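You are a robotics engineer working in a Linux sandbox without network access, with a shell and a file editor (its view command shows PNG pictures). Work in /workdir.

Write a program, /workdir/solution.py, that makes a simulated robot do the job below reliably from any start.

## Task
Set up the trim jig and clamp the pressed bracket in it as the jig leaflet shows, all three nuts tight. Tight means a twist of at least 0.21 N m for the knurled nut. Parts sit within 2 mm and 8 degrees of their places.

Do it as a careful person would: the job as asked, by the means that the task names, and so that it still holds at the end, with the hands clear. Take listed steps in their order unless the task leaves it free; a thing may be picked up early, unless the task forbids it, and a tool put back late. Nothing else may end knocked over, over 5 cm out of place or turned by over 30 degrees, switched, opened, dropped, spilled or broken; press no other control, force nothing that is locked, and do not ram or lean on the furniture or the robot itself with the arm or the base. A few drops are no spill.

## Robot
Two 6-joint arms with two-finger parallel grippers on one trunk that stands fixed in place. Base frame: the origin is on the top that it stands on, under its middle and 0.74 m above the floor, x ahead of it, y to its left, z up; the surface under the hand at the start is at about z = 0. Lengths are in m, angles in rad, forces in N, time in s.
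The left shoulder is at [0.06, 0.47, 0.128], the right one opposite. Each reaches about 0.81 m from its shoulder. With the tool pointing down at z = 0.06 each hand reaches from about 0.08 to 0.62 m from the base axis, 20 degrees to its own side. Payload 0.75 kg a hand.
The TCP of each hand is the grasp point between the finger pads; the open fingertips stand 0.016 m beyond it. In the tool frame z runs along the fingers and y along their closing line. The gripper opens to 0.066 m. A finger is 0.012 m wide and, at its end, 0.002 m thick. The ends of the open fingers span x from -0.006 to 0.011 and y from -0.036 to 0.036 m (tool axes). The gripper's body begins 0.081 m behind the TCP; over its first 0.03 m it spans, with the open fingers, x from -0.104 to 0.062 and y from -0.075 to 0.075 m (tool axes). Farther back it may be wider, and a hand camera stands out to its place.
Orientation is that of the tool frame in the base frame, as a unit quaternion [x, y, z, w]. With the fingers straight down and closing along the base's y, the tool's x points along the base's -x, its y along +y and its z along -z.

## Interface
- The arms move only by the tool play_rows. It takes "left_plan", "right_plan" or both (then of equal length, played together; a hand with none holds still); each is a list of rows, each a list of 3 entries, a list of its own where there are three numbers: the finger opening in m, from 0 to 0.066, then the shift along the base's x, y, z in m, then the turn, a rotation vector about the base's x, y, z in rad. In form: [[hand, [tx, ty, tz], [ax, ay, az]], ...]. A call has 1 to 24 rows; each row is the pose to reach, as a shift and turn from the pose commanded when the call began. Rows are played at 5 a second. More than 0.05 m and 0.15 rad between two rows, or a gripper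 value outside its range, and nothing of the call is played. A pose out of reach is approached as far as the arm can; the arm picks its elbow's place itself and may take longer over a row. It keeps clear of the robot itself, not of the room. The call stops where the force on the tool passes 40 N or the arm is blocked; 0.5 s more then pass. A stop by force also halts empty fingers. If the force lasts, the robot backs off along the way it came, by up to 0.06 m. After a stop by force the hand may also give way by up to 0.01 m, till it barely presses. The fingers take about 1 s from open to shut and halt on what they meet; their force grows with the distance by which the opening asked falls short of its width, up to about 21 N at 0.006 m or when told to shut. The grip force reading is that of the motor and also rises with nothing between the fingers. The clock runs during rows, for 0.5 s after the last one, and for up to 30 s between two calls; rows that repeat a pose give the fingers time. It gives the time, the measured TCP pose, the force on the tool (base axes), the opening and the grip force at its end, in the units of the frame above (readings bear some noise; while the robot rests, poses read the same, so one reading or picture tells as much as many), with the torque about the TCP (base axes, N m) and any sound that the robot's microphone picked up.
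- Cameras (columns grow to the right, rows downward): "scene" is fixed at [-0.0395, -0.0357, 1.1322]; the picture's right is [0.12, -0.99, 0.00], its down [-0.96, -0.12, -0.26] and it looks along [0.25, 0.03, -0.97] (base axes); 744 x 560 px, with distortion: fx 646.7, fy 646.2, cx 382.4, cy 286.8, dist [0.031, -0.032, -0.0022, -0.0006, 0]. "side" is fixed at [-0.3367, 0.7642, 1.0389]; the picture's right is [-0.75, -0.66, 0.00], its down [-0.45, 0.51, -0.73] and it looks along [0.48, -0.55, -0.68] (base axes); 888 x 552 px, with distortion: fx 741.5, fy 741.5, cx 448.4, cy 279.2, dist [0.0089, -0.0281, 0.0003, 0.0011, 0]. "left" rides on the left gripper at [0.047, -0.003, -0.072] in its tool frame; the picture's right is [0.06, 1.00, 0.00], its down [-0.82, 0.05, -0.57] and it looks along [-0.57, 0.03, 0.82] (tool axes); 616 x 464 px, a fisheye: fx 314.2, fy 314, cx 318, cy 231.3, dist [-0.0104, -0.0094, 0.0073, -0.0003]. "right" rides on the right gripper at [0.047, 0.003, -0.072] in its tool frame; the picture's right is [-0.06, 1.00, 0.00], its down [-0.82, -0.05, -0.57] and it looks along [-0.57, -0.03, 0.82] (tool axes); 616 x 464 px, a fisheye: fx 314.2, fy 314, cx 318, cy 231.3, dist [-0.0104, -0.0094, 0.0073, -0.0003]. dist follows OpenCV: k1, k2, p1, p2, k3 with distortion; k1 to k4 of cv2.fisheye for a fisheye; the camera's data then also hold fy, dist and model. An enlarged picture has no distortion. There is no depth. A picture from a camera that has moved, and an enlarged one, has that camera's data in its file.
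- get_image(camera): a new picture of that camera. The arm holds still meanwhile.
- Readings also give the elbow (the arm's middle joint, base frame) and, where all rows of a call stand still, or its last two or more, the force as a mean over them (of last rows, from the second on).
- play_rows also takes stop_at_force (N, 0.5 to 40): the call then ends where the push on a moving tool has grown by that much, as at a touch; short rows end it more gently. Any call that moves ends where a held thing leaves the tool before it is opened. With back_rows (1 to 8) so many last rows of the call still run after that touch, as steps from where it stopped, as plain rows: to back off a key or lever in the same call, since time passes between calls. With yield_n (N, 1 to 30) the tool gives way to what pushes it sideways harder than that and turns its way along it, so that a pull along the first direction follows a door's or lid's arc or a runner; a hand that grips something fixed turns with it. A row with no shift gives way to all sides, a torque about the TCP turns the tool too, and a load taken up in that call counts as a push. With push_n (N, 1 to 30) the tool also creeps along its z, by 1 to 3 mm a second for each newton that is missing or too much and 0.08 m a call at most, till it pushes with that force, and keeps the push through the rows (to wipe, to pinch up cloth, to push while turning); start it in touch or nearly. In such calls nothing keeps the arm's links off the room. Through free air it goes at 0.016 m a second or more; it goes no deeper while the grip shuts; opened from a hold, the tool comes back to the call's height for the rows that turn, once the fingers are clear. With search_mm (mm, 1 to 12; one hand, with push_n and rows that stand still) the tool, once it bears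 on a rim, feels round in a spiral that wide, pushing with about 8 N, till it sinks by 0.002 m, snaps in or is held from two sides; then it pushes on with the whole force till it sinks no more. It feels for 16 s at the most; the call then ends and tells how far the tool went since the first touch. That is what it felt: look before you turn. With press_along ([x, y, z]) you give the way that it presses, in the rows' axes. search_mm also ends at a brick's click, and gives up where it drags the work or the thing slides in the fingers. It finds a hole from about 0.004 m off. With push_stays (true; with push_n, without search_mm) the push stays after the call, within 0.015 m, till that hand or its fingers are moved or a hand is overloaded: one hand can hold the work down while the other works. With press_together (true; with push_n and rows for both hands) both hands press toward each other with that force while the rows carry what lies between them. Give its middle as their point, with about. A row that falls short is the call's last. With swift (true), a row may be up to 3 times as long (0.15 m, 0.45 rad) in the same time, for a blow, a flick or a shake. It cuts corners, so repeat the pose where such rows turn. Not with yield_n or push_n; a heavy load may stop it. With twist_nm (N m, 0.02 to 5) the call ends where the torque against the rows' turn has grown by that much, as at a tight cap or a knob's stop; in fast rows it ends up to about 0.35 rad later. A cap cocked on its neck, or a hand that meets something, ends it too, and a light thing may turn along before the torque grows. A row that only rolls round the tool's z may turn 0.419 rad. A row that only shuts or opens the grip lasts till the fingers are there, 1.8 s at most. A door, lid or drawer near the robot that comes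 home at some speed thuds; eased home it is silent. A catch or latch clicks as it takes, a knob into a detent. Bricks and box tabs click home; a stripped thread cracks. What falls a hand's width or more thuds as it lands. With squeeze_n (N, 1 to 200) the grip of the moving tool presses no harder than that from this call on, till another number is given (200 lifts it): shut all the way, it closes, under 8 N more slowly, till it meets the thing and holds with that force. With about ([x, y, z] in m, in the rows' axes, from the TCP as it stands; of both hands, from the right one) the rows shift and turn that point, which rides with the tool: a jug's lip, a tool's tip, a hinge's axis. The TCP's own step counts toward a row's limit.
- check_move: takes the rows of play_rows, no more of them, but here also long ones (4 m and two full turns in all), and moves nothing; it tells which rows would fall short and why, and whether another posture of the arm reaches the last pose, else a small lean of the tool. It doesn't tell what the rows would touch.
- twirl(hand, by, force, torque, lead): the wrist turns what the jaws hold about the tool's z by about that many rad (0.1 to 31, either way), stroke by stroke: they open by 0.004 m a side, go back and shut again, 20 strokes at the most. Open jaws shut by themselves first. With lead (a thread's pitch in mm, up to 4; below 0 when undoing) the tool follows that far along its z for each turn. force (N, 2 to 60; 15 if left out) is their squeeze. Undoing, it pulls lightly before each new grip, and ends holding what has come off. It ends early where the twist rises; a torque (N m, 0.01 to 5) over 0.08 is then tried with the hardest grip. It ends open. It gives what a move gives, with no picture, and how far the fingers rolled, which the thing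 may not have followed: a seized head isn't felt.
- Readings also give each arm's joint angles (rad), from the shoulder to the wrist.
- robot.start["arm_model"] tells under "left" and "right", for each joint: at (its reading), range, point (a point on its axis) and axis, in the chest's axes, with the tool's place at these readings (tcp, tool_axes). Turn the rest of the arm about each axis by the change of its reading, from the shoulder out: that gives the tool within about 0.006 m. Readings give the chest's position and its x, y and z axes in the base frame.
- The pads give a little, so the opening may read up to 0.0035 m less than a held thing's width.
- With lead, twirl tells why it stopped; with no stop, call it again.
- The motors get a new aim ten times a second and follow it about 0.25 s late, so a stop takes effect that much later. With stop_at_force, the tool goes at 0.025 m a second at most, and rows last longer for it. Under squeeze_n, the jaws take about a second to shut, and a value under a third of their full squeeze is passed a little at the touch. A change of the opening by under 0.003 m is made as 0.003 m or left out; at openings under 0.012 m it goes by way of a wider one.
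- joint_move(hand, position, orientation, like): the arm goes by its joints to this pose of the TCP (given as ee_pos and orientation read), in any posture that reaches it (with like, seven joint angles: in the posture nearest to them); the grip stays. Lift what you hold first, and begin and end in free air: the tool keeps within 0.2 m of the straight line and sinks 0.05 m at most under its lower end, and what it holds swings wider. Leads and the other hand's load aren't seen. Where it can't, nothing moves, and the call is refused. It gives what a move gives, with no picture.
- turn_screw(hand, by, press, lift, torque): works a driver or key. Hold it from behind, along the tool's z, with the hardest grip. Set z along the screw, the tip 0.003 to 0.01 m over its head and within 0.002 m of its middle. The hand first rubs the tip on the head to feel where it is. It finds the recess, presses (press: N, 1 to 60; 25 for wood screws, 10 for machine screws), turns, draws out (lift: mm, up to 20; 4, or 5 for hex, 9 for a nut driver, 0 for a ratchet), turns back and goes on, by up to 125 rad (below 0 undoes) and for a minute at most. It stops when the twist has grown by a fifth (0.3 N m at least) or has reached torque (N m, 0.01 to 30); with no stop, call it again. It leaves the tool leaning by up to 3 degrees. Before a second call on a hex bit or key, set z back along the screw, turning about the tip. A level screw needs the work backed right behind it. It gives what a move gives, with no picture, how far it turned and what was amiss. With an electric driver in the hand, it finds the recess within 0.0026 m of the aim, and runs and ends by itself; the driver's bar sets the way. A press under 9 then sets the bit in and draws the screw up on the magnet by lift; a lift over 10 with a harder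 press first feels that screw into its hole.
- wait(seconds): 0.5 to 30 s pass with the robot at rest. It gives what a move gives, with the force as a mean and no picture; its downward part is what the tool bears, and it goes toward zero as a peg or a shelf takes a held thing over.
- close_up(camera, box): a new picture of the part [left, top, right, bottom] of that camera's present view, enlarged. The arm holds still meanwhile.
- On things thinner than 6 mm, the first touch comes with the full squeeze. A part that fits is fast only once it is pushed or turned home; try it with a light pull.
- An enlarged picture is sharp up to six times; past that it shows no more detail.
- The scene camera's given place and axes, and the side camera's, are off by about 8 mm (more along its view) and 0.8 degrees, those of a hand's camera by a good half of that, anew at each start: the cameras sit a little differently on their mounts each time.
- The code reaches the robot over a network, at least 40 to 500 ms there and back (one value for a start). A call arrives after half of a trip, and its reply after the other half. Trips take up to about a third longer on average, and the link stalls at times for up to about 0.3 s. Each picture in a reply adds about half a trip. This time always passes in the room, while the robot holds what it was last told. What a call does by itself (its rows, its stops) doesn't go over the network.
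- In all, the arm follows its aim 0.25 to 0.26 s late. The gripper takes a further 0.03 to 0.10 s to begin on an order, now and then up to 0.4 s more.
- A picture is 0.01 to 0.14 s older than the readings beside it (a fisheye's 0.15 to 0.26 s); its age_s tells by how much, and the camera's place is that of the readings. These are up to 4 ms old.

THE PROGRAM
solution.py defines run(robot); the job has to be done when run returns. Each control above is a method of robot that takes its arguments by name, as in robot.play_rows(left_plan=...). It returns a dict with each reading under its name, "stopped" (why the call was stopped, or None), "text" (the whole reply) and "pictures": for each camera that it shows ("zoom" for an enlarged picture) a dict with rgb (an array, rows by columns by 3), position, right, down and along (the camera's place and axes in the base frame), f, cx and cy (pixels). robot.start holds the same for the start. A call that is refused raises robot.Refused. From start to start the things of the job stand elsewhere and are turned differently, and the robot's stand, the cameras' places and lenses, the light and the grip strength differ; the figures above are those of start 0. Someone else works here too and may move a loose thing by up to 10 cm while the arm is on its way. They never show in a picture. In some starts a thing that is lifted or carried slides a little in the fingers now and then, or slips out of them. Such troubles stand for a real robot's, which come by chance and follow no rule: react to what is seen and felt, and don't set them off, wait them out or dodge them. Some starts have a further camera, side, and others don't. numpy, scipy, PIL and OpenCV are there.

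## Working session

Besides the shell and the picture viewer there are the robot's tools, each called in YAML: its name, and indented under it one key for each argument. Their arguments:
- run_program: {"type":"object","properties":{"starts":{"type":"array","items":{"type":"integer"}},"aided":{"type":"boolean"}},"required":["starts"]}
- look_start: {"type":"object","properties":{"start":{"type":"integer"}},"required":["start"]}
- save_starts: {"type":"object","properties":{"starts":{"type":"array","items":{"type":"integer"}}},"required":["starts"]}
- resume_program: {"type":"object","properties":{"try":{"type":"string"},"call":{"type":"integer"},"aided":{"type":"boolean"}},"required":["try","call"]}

Start 0 reads:
clock: 0.0
left_ee_pos: [0.2793, 0.0787, 0.2869]
left_orientation: [0.001, 1.0, 0.006, -0.003]
left_ft_force: [0.1, 0.2, 0.2]
left_wrist_torque: [-0.01, -0.02, 0.02]
left_grip_width: 0.066
left_finger_force: 0.0
left_joint angles: [1.059, 0.394, 0.0, 0.82, 0.002, 1.941, 1.058]
left_elbow: [0.1428, 0.322, 0.382]
right_ee_pos: [0.2802, -0.2173, 0.323]
right_orientation: [0.0, 1.0, -0.004, -0.003]
right_ft_force: [0.6, 1.1, -0.1]
right_wrist_torque: [0.04, 0.03, 0.0]
right_grip_width: 0.066
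right_finger_force: 0.0
right_joint angles: [0.855, -0.024, 0.0, 1.278, 0.0, 1.897, 0.853]
right_elbow: [0.0939, -0.4311, 0.4289]
chest position: [-0.0001, 0.0001, 0.1279]
chest axes: [[1.0, 0.0, 0.0], [0.0, 1.0, 0.0], [0.0, 0.0, 1.0]]
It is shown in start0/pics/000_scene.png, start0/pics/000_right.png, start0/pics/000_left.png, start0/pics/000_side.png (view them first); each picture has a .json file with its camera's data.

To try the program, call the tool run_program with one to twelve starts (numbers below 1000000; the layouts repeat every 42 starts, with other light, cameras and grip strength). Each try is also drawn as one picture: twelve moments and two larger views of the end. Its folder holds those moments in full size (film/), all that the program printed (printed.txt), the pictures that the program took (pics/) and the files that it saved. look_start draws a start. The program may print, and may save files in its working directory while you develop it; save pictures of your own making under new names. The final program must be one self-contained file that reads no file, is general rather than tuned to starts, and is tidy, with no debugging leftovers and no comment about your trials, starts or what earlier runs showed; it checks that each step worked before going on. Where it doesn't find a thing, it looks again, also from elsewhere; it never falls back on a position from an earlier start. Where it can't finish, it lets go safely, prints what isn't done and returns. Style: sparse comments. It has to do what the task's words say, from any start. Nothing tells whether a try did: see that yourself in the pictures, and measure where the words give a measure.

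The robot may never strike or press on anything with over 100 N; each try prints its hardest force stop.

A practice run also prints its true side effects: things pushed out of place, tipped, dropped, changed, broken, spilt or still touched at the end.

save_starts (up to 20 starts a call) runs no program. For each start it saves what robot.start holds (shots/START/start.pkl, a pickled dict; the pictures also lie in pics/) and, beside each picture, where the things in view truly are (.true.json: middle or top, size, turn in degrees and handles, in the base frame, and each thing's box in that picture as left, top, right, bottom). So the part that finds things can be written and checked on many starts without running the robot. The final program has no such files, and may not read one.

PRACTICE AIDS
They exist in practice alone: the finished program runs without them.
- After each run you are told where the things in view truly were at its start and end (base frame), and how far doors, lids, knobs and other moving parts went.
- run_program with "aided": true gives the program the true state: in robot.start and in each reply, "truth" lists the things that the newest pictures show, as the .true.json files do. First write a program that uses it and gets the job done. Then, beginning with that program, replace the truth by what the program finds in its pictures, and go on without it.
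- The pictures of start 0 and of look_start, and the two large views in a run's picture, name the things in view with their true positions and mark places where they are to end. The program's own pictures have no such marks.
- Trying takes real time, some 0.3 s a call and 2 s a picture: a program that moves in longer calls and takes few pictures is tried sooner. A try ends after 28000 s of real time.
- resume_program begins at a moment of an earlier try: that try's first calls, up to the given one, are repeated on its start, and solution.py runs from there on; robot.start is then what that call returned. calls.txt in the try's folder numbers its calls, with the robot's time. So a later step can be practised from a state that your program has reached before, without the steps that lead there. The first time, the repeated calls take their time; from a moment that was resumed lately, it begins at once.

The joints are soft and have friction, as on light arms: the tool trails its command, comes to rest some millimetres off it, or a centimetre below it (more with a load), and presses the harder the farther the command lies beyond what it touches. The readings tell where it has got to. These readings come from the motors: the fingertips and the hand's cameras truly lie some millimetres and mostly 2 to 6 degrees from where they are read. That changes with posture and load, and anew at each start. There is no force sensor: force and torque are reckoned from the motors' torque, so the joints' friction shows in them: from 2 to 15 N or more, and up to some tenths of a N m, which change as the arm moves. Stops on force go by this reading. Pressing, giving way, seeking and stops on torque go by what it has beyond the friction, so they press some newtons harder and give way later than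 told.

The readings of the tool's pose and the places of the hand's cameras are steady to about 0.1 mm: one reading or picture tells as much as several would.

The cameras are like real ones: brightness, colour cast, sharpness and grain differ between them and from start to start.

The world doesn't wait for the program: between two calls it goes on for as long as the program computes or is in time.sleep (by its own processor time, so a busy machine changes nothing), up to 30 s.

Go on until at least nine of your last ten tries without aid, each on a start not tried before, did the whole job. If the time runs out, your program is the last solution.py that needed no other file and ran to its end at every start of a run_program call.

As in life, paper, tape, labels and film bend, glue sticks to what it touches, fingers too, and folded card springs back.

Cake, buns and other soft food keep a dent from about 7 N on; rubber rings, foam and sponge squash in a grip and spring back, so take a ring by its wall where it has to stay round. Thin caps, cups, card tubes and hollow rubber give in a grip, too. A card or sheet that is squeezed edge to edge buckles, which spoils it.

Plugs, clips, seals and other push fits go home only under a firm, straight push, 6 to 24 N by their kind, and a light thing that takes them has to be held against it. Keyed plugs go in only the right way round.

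```bash
cd /workdir; ls -laR . | head -50; for f in start0/pics/*.json; do echo $f; cat $f; echo; done
```

```text
.:
total 16
drwxr-xr-x  4 agent agent 4096 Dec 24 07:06 .
drwxr-xr-x 22 root  root  4096 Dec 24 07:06 ..
drwxr-xr-x  2 agent agent 4096 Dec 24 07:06 pics
drwxr-xr-x  3 agent agent 4096 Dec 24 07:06 start0

./pics:
total 8
drwxr-xr-x 2 agent agent 4096 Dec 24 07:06 .
drwxr-xr-x 4 agent agent 4096 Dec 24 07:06 ..

./start0:
total 12
drwxr-xr-x 3 agent agent 4096 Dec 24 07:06 .
drwxr-xr-x 4 agent agent 4096 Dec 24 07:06 ..
drwxr-xr-x 2 agent agent 4096 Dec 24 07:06 pics

./start0/pics:
total 1908
drwxr-xr-x 2 agent agent   4096 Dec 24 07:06 .
drwxr-xr-x 3 agent agent   4096 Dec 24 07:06 ..
-rw-r--r-- 1 agent agent    275 Jan  1  1970 000_left.json
-rw-r--r-- 1 agent agent 373042 Jan  1  1970 000_left.png
-rw-r--r-- 1 agent agent    277 Jan  1  1970 000_right.json
-rw-r--r-- 1 agent agent 344725 Jan  1  1970 000_right.png
-rw-r--r-- 1 agent agent    278 Jan  1  1970 000_scene.json
-rw-r--r-- 1 agent agent 555530 Jan  1  1970 000_scene.png
-rw-r--r-- 1 agent agent    277 Jan  1  1970 000_side.json
-rw-r--r-- 1 agent agent 644330 Jan  1  1970 000_side.png
start0/pics/000_left.json
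{"position": [0.2322, 0.0749, 0.3588], "right": [-0.0572, 0.9983, 0.0126], "down": [0.8206, 0.0398, 0.5701], "along": [0.5686, 0.043, -0.8215], "f": 314.2, "cx": 318.0, "cy": 231.3, "fy": 314.0, "dist": [-0.0104, -0.0094, 0.0073, -0.0003], "model": "fisheye", "age_s": 0.216}
start0/pics/000_right.json
{"position": [0.2328, -0.2139, 0.395], "right": [0.0614, 0.9981, -0.0071], "down": [0.8196, -0.0463, 0.571], "along": [0.5696, -0.0409, -0.8209], "f": 314.2, "cx": 318.0, "cy": 231.3, "fy": 314.0, "dist": [-0.0104, -0.0094, 0.0073, -0.0003], "model": "fisheye", "age_s": 0.159}
start0/pics/000_scene.json
{"position": [-0.0395, -0.0357, 1.1322], "right": [0.1196, -0.9928, 0.0], "down": [-0.9596, -0.1156, -0.2565], "along": [0.2547, 0.0307, -0.9665], "f": 646.7, "cx": 382.4, "cy": 286.8, "fy": 646.2, "dist": [0.031, -0.032, -0.0022, -0.0006, 0], "model": "radial", "age_s": 0.103}
start0/pics/000_side.json
{"position": [-0.3367, 0.7642, 1.0389], "right": [-0.7495, -0.6621, 0.0], "down": [-0.4509, 0.5104, -0.7323], "along": [0.4848, -0.5488, -0.681], "f": 741.5, "cx": 448.4, "cy": 279.2, "fy": 741.5, "dist": [0.0089, -0.0281, 0.0003, 0.0011, 0], "model": "radial", "age_s": 0.116}
```

View /workdir/start0/pics/000_scene.png

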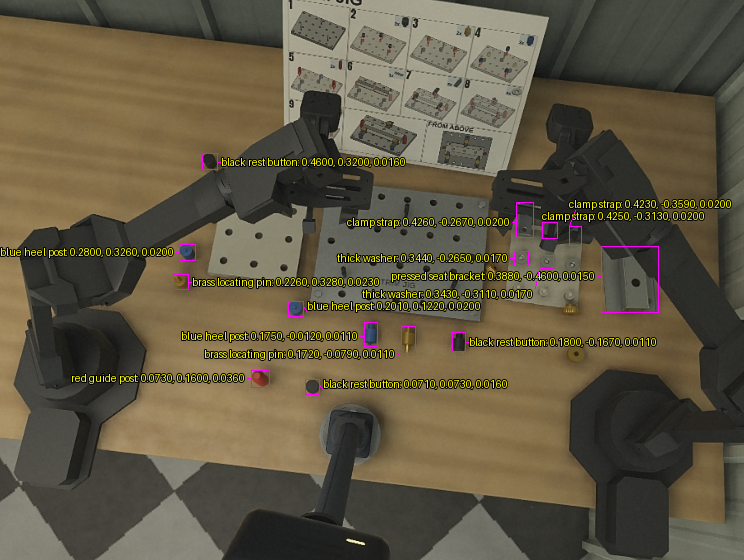

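View /workdir/start0/pics/000_right.png

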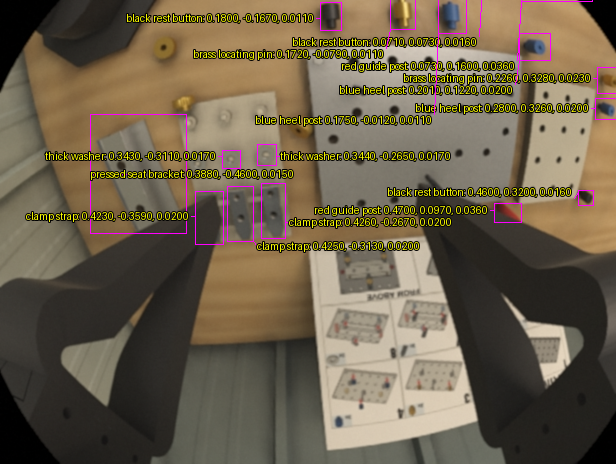

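View /workdir/start0/pics/000_left.png

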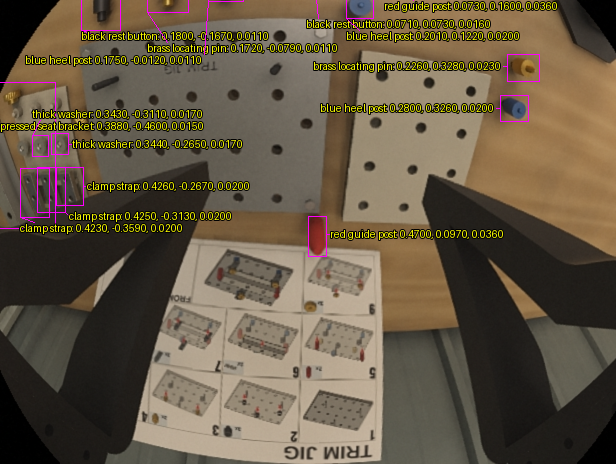

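View /workdir/start0/pics/000_side.png

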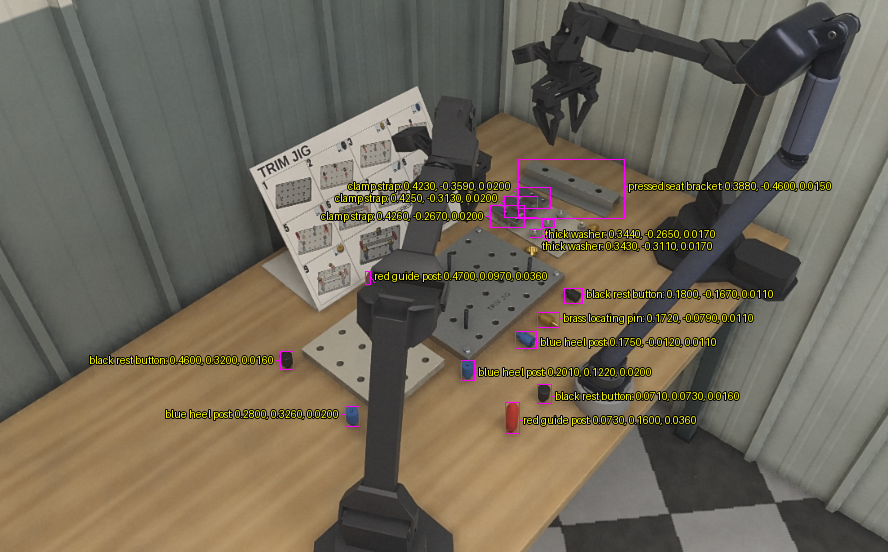

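save_starts:
  starts: [0,1,2,3,4,5,6,7,8,9,10,11,12,13,14,15,16,17,18,19]

```text
shots/0: start.pkl, pics/000_scene.true.json, pics/000_right.true.json, pics/000_left.true.json, pics/000_side.true.json
shots/1: start.pkl, pics/000_scene.true.json, pics/000_right.true.json, pics/000_left.true.json, pics/000_side.true.json
shots/2: start.pkl, pics/000_scene.true.json, pics/000_right.true.json, pics/000_left.true.json, pics/000_side.true.json
shots/3: start.pkl, pics/000_scene.true.json, pics/000_right.true.json, pics/000_left.true.json, pics/000_side.true.json
shots/4: start.pkl, pics/000_scene.true.json, pics/000_right.true.json, pics/000_left.true.json, pics/000_side.true.json
shots/5: start.pkl, pics/000_scene.true.json, pics/000_right.true.json, pics/000_left.true.json, pics/000_side.true.json
shots/6: start.pkl, pics/000_scene.true.json, pics/000_right.true.json, pics/000_left.true.json, pics/000_side.true.json
shots/7: start.pkl, pics/000_scene.true.json, pics/000_right.true.json, pics/000_left.true.json, pics/000_side.true.json
shots/8: start.pkl, pics/000_scene.true.json, pics/000_right.true.json, pics/000_left.true.json, pics/000_side.true.json
shots/9: start.pkl, pics/000_scene.true.json, pics/000_right.true.json, pics/000_left.true.json, pics/000_side.true.json
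shots/10: start.pkl, pics/000_scene.true.json, pics/000_right.true.json, pics/000_left.true.json, pics/000_side.true.json
shots/11: start.pkl, pics/000_scene.true.json, pics/000_right.true.json, pics/000_left.true.json, pics/000_side.true.json
shots/12: start.pkl, pics/000_scene.true.json, pics/000_right.true.json, pics/000_left.true.json, pics/000_side.true.json
shots/13: start.pkl, pics/000_scene.true.json, pics/000_right.true.json, pics/000_left.true.json, pics/000_side.true.json
shots/14: start.pkl, pics/000_scene.true.json, pics/000_right.true.json, pics/000_left.true.json, pics/000_side.true.json
shots/15: start.pkl, pics/000_scene.true.json, pics/000_right.true.json, pics/000_left.true.json, pics/000_side.true.json
shots/16: start.pkl, pics/000_scene.true.json, pics/000_right.true.json, pics/000_left.true.json, pics/000_side.true.json
shots/17: start.pkl, pics/000_scene.true.json, pics/000_right.true.json, pics/000_left.true.json, pics/000_side.true.json
shots/18: start.pkl, pics/000_scene.true.json, pics/000_right.true.json, pics/000_left.true.json, pics/000_side.true.json
shots/19: start.pkl, pics/000_scene.true.json, pics/000_right.true.json, pics/000_left.true.json, pics/000_side.true.json
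```

```bash
cd /workdir; nproc; free -g; python3 -V; python3 -c "import cv2, numpy, scipy; print(cv2.__version__, numpy.__version__, scipy.__version__)"; pip list 2>/dev/null | head -50; ls shots shots/0 shots/0/pics
```

```text
2
               total        used        free      shared  buff/cache   available
Mem:               3           0           3           0           0           3
Swap:              0           0           0
Python 3.13.15
4.12.0 2.3.5 1.16.1
shots:
0
1
10
11
12
13
14
15
16
17
18
19
2
3
4
5
6
7
8
9

shots/0:
pics
start.pkl

shots/0/pics:
000_left.json
000_left.png
000_left.true.json
000_right.json
000_right.png
000_right.true.json
000_scene.json
000_scene.png
000_scene.true.json
000_side.json
000_side.png
000_side.true.json
```

save_starts:
  starts: [20,21,22,23,24,25,26,27,28,29,30,31,32,33,34,35,36,37,38,39]

```text
shots/20: start.pkl, pics/000_scene.true.json, pics/000_right.true.json, pics/000_left.true.json, pics/000_side.true.json
shots/21: start.pkl, pics/000_scene.true.json, pics/000_right.true.json, pics/000_left.true.json, pics/000_side.true.json
shots/22: start.pkl, pics/000_scene.true.json, pics/000_right.true.json, pics/000_left.true.json, pics/000_side.true.json
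shots/23: start.pkl, pics/000_scene.true.json, pics/000_right.true.json, pics/000_left.true.json, pics/000_side.true.json
shots/24: start.pkl, pics/000_scene.true.json, pics/000_right.true.json, pics/000_left.true.json, pics/000_side.true.json
shots/25: start.pkl, pics/000_scene.true.json, pics/000_right.true.json, pics/000_left.true.json, pics/000_side.true.json
shots/26: start.pkl, pics/000_scene.true.json, pics/000_right.true.json, pics/000_left.true.json, pics/000_side.true.json
shots/27: start.pkl, pics/000_scene.true.json, pics/000_right.true.json, pics/000_left.true.json, pics/000_side.true.json
shots/28: start.pkl, pics/000_scene.true.json, pics/000_right.true.json, pics/000_left.true.json, pics/000_side.true.json
shots/29: start.pkl, pics/000_scene.true.json, pics/000_right.true.json, pics/000_left.true.json, pics/000_side.true.json
shots/30: start.pkl, pics/000_scene.true.json, pics/000_right.true.json, pics/000_left.true.json, pics/000_side.true.json
shots/31: start.pkl, pics/000_scene.true.json, pics/000_right.true.json, pics/000_left.true.json, pics/000_side.true.json
shots/32: start.pkl, pics/000_scene.true.json, pics/000_right.true.json, pics/000_left.true.json, pics/000_side.true.json
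shots/33: start.pkl, pics/000_scene.true.json, pics/000_right.true.json, pics/000_left.true.json, pics/000_side.true.json
shots/34: start.pkl, pics/000_scene.true.json, pics/000_right.true.json, pics/000_left.true.json, pics/000_side.true.json
shots/35: start.pkl, pics/000_scene.true.json, pics/000_right.true.json, pics/000_left.true.json, pics/000_side.true.json
shots/36: start.pkl, pics/000_scene.true.json, pics/000_right.true.json, pics/000_left.true.json, pics/000_side.true.json
shots/37: start.pkl, pics/000_scene.true.json, pics/000_right.true.json, pics/000_left.true.json, pics/000_side.true.json
shots/38: start.pkl, pics/000_scene.true.json, pics/000_right.true.json, pics/000_left.true.json, pics/000_side.true.json
shots/39: start.pkl, pics/000_scene.true.json, pics/000_right.true.json, pics/000_left.true.json, pics/000_side.true.json
```

save_starts:
  starts: [40,41,42,43,44,45,46,47,48,49,50,51,52,53,54,55,56,57,58,59]

```text
shots/40: start.pkl, pics/000_scene.true.json, pics/000_right.true.json, pics/000_left.true.json, pics/000_side.true.json
shots/41: start.pkl, pics/000_scene.true.json, pics/000_right.true.json, pics/000_left.true.json, pics/000_side.true.json
shots/42: start.pkl, pics/000_scene.true.json, pics/000_right.true.json, pics/000_left.true.json, pics/000_side.true.json
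shots/43: start.pkl, pics/000_scene.true.json, pics/000_right.true.json, pics/000_left.true.json, pics/000_side.true.json
shots/44: start.pkl, pics/000_scene.true.json, pics/000_right.true.json, pics/000_left.true.json, pics/000_side.true.json
shots/45: start.pkl, pics/000_scene.true.json, pics/000_right.true.json, pics/000_left.true.json, pics/000_side.true.json
shots/46: start.pkl, pics/000_scene.true.json, pics/000_right.true.json, pics/000_left.true.json, pics/000_side.true.json
shots/47: start.pkl, pics/000_scene.true.json, pics/000_right.true.json, pics/000_left.true.json, pics/000_side.true.json
shots/48: start.pkl, pics/000_scene.true.json, pics/000_right.true.json, pics/000_left.true.json, pics/000_side.true.json
shots/49: start.pkl, pics/000_scene.true.json, pics/000_right.true.json, pics/000_left.true.json, pics/000_side.true.json
shots/50: start.pkl, pics/000_scene.true.json, pics/000_right.true.json, pics/000_left.true.json, pics/000_side.true.json
shots/51: start.pkl, pics/000_scene.true.json, pics/000_right.true.json, pics/000_left.true.json, pics/000_side.true.json
shots/52: start.pkl, pics/000_scene.true.json, pics/000_right.true.json, pics/000_left.true.json, pics/000_side.true.json
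shots/53: start.pkl, pics/000_scene.true.json, pics/000_right.true.json, pics/000_left.true.json, pics/000_side.true.json
shots/54: start.pkl, pics/000_scene.true.json, pics/000_right.true.json, pics/000_left.true.json, pics/000_side.true.json
shots/55: start.pkl, pics/000_scene.true.json, pics/000_right.true.json, pics/000_left.true.json, pics/000_side.true.json
shots/56: start.pkl, pics/000_scene.true.json, pics/000_right.true.json, pics/000_left.true.json, pics/000_side.true.json
shots/57: start.pkl, pics/000_scene.true.json, pics/000_right.true.json, pics/000_left.true.json, pics/000_side.true.json
shots/58: start.pkl, pics/000_scene.true.json, pics/000_right.true.json, pics/000_left.true.json, pics/000_side.true.json
shots/59: start.pkl, pics/000_scene.true.json, pics/000_right.true.json, pics/000_left.true.json, pics/000_side.true.json
```

```bash
cd /workdir; mkdir -p v dev; cat > dev/mont.py <<'E'
import sys, cv2, numpy as np
def mont(files, out, cols=3, scale=1.0, labels=None):
    ims=[cv2.imread(f) if isinstance(f,str) else f for f in files]
    ims=[cv2.resize(i,None,fx=scale,fy=scale,interpolation=cv2.INTER_AREA if scale<1 else cv2.INTER_CUBIC) if scale!=1 else i for i in ims]
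    h=max(i.shape[0] for i in ims); w=max(i.shape[1] for i in ims)
    rows=(len(ims)+cols-1)//cols
    M=np.zeros((rows*h,cols*w,3),np.uint8)
    for k,i in enumerate(ims):
        r,c=divmod(k,cols); M[r*h:r*h+i.shape[0],c*w:c*w+i.shape[1]]=i
        t=labels[k] if labels else (files[k][-28:] if isinstance(files[k],str) else str(k))
        cv2.putText(M,str(t),(c*w+4,r*h+16),0,0.5,(0,255,255),1)
    cv2.imwrite(out,M)
if __name__=='__main__':
    mont(sys.argv[4:],sys.argv[1],int(sys.argv[2]),float(sys.argv[3]))
E
python3 dev/mont.py v/m1.png 3 0.85 shots/{1,2,3,4,5,6}/pics/000_scene.png
cat > solution.py <<'E'
import numpy as np, pickle
def run(robot):
    for b in ([280,0,550,180],):
        r=robot.close_up(camera='scene',box=b)
    r=robot.close_up(camera='scene',box=[280,0,415,100])
    r=robot.close_up(camera='scene',box=[415,0,550,100])
    r=robot.play_rows(left_plan=[[0.066,[0,0.03*i,0],[0,0,0]] for i in range(1,11)],right_plan=[[0.066,[-0.005*i,-0.035*i,0],[0,0,0]] for i in range(1,11)])
    print(r['text']); print(r['pictures'].keys())
    r=robot.get_image(camera='scene')
    print(r['text'])
    r=robot.close_up(camera='scene',box=[280,0,550,180])
    r=robot.close_up(camera='scene',box=[280,50,415,150])
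    r=robot.close_up(camera='scene',box=[405,80,540,180])
    r=robot.close_up(camera='scene',box=[300,170,520,330])
    r=robot.close_up(camera='scene',box=[480,170,680,380])
    print(r['text'], {k:v for k,v in r['pictures']['zoom'].items() if k!='rgb'}, r['pictures']['zoom']['rgb'].shape)
    r=robot.close_up(camera='side',box=[240,80,450,310])
    r=robot.close_up(camera='side',box=[480,140,640,280])
    r=robot.close_up(camera='side',box=[400,210,600,370])
E
```

```text
(no output)
```

run_program:
  starts: [0]
  aided: true

```text
start 0: the program ran to its end; ended at 4 s after 13 calls; force stops 0; side effects: none; picture: runs/004_start0/film.png
truly, at the start (base frame, m): black rest button middle [0.46, 0.32, 0.016], turned -40.0 degrees; black rest button middle [0.071, 0.073, 0.016], turned 11.0 degrees; black rest button middle [0.18, -0.167, 0.011], turned 89.0 degrees; brass locating pin middle [0.226, 0.328, 0.023], turned -148.0 degrees; brass locating pin middle [0.172, -0.079, 0.011], turned 92.0 degrees; red guide post middle [0.073, 0.16, 0.036], turned -53.0 degrees; red guide post middle [0.47, 0.097, 0.036], turned 90.0 degrees; blue heel post middle [0.28, 0.326, 0.02], turned -140.0 degrees; blue heel post middle [0.201, 0.122, 0.02], turned 98.0 degrees; blue heel post middle [0.175, -0.012, 0.011], turned -89.0 degrees; pressed seat bracket middle [0.388, -0.46, 0.015], turned -175.0 degrees; clamp strap middle [0.426, -0.267, 0.02], turned -92.0 degrees; thick washer middle [0.344, -0.265, 0.017], turned -92.0 degrees; clamp strap middle [0.425, -0.313, 0.02], turned -92.0 degrees; thick washer middle [0.343, -0.311, 0.017], turned -92.0 degrees; clamp strap middle [0.423, -0.359, 0.02], turned -92.0 degrees
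truly, at the end (base frame, m): black rest button middle [0.46, 0.32, 0.016], turned -40.0 degrees; black rest button middle [0.071, 0.073, 0.016], turned 11.0 degrees; black rest button middle [0.18, -0.167, 0.011], turned 89.0 degrees; brass locating pin middle [0.226, 0.328, 0.023], turned -148.0 degrees; brass locating pin middle [0.172, -0.079, 0.011], turned 92.0 degrees; red guide post middle [0.073, 0.16, 0.036], turned -53.0 degrees; red guide post middle [0.47, 0.097, 0.036], turned 90.0 degrees; blue heel post middle [0.28, 0.326, 0.02], turned -140.0 degrees; blue heel post middle [0.201, 0.122, 0.02], turned 98.0 degrees; blue heel post middle [0.175, -0.012, 0.011], turned -89.0 degrees; pressed seat bracket middle [0.388, -0.46, 0.015], turned -175.0 degrees; clamp strap middle [0.426, -0.267, 0.02], turned -92.0 degrees; thick washer middle [0.344, -0.265, 0.017], turned -92.0 degrees; clamp strap middle [0.425, -0.313, 0.02], turned -92.0 degrees; thick washer middle [0.343, -0.311, 0.017], turned -92.0 degrees; clamp strap middle [0.423, -0.359, 0.02], turned -92.0 degrees
clock: 3.0
left_ee_pos: [0.2827, 0.3771, 0.2922]
left_orientation: [0.002, 1.0, 0.002, -0.006]
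left_ft_force: [4.2, -2.1, 2.2]
left_wrist_torque: [-0.06, -0.06, 0.0]
left_grip_width: 0.066
left_finger_force: 0.1
left_joint angles: [0.393, -0.358, 0.0, 1.721, 0.002, 1.792, 0.389]
left_elbow: [0.0139, 0.4889, 0.43]
right_ee_pos: [0.2271, -0.5611, 0.3241]
right_orientation: [-0.004, 1.0, 0.009, -0.003]
right_ft_force: [-4.1, 12.7, -4.1]
right_wrist_torque: [-1.06, -0.18, -0.2]
right_grip_width: 0.066
right_finger_force: 0.0
right_joint angles: [-0.511, -0.49, 0.0, 1.709, 0.012, 1.936, -0.517]
right_elbow: [-0.0169, -0.4269, 0.4209]
left joints allow a turn about the tool's z of: [3.316, -2.618]
right joints allow a turn about the tool's z of: [3.491, -2.443]
chest position: [-0.0001, 0.0001, 0.1279]
chest axes: [[1.0, 0.0, 0.0], [0.0, 1.0, -0.0001], [0.0, 0.0001, 1.0]]
dict_keys([])
taken
2.69 times; it has an f, cx and cy of its own {'position': array([-0.0395, -0.0357,  1.1322]), 'right': array([ 0.1196, -0.9928,  0.    ]), 'down': array([-0.9596, -0.1156, -0.2565]), 'along': array([ 0.2547,  0.0307, -0.9665]), 'f': 1739.3, 'cx': -157.7, 'cy': 313.4, 'age_s': 0.058} (564, 744, 3)
```

View /workdir/v/m1.png

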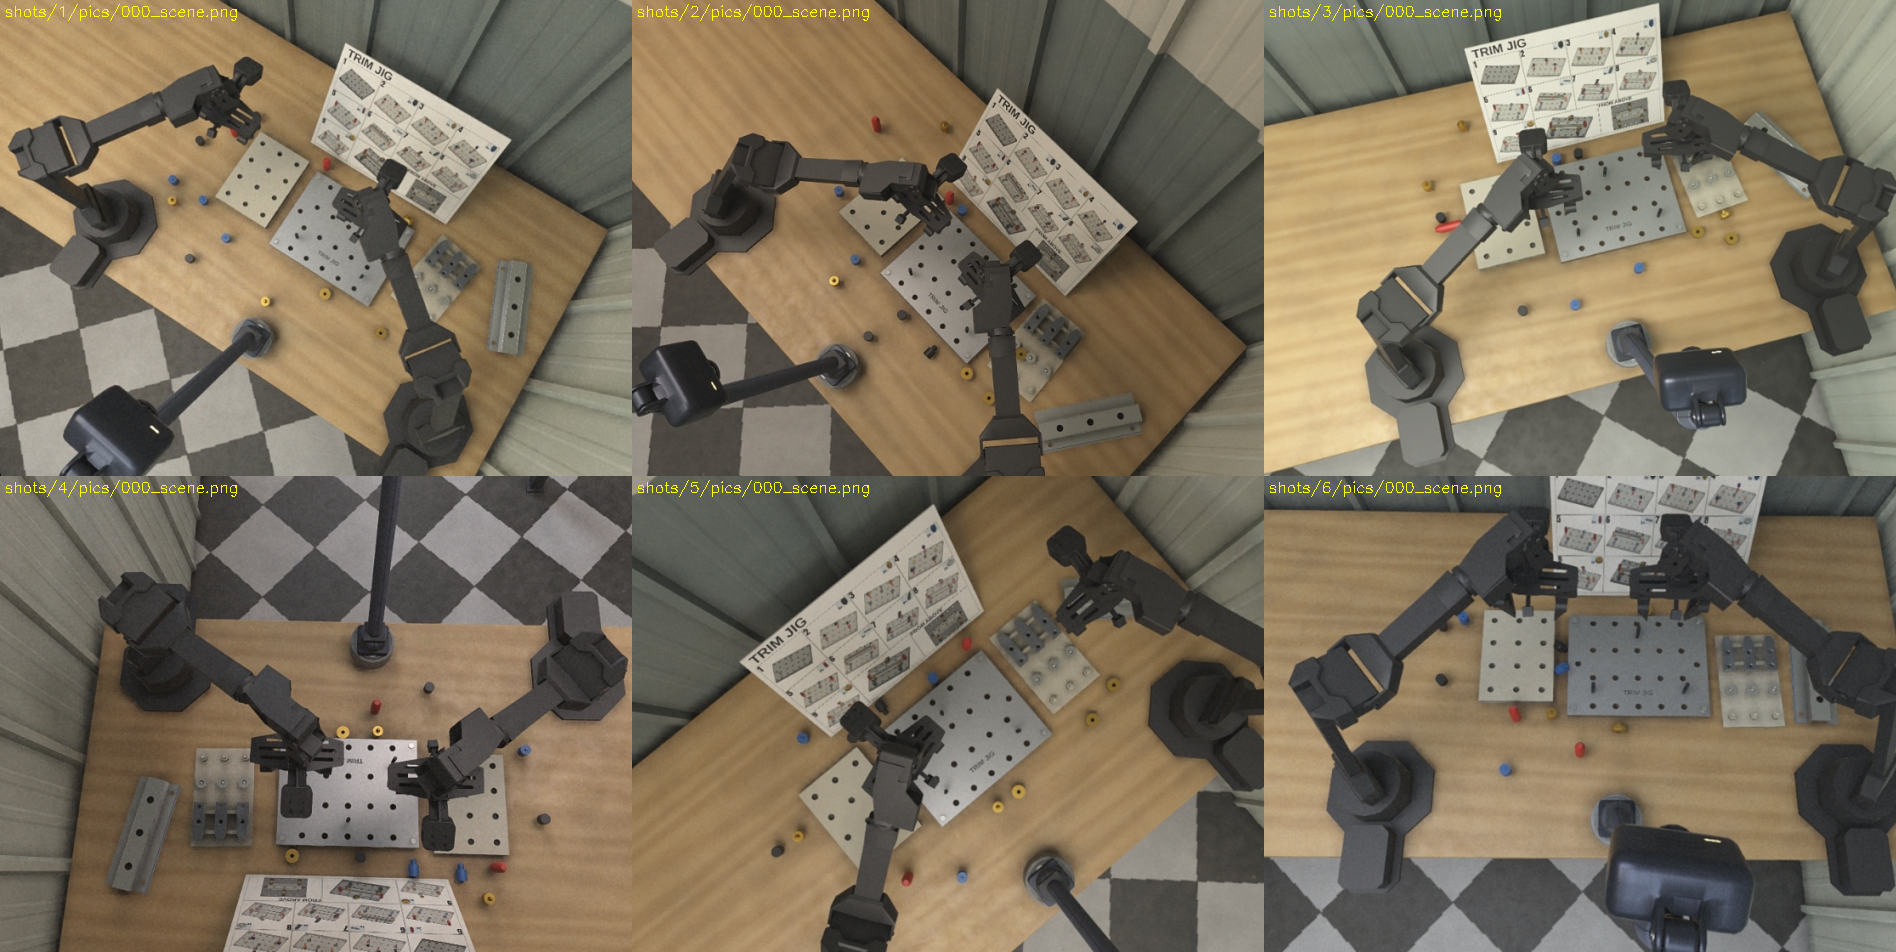

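```bash
cd /workdir; ls runs/004_start0 runs/004_start0/*/; cat runs/004_start0/calls.txt
```

```text
runs/004_start0:
calls.txt
film
film.png
pics
printed.txt
solution.py

runs/004_start0/film/:
00_0s.png
01_0s.png
02_0s.png
03_3s.png
04_3s.png
05_3s.png
06_3s.png
07_3s.png
08_3s.png
09_4s.png
10_4s.png
11_4s.png

runs/004_start0/pics/:
000_left.json
000_left.png
000_right.json
000_right.png
000_scene.json
000_scene.png
000_side.json
000_side.png
001_zoom.json
001_zoom.png
002_zoom.json
002_zoom.png
003_zoom.json
003_zoom.png
005_scene.json
005_scene.png
006_zoom.json
006_zoom.png
007_zoom.json
007_zoom.png
008_zoom.json
008_zoom.png
009_zoom.json
009_zoom.png
010_zoom.json
010_zoom.png
011_zoom.json
011_zoom.png
012_zoom.json
012_zoom.png
013_zoom.json
013_zoom.png
1 0.1 s close_up
2 0.2 s close_up
3 0.3 s close_up
4 3.0 s play_rows
5 3.0 s get_image
6 3.1 s close_up
7 3.3 s close_up
8 3.4 s close_up
9 3.5 s close_up
10 3.6 s close_up
11 3.8 s close_up
12 3.9 s close_up
13 4.0 s close_up
```

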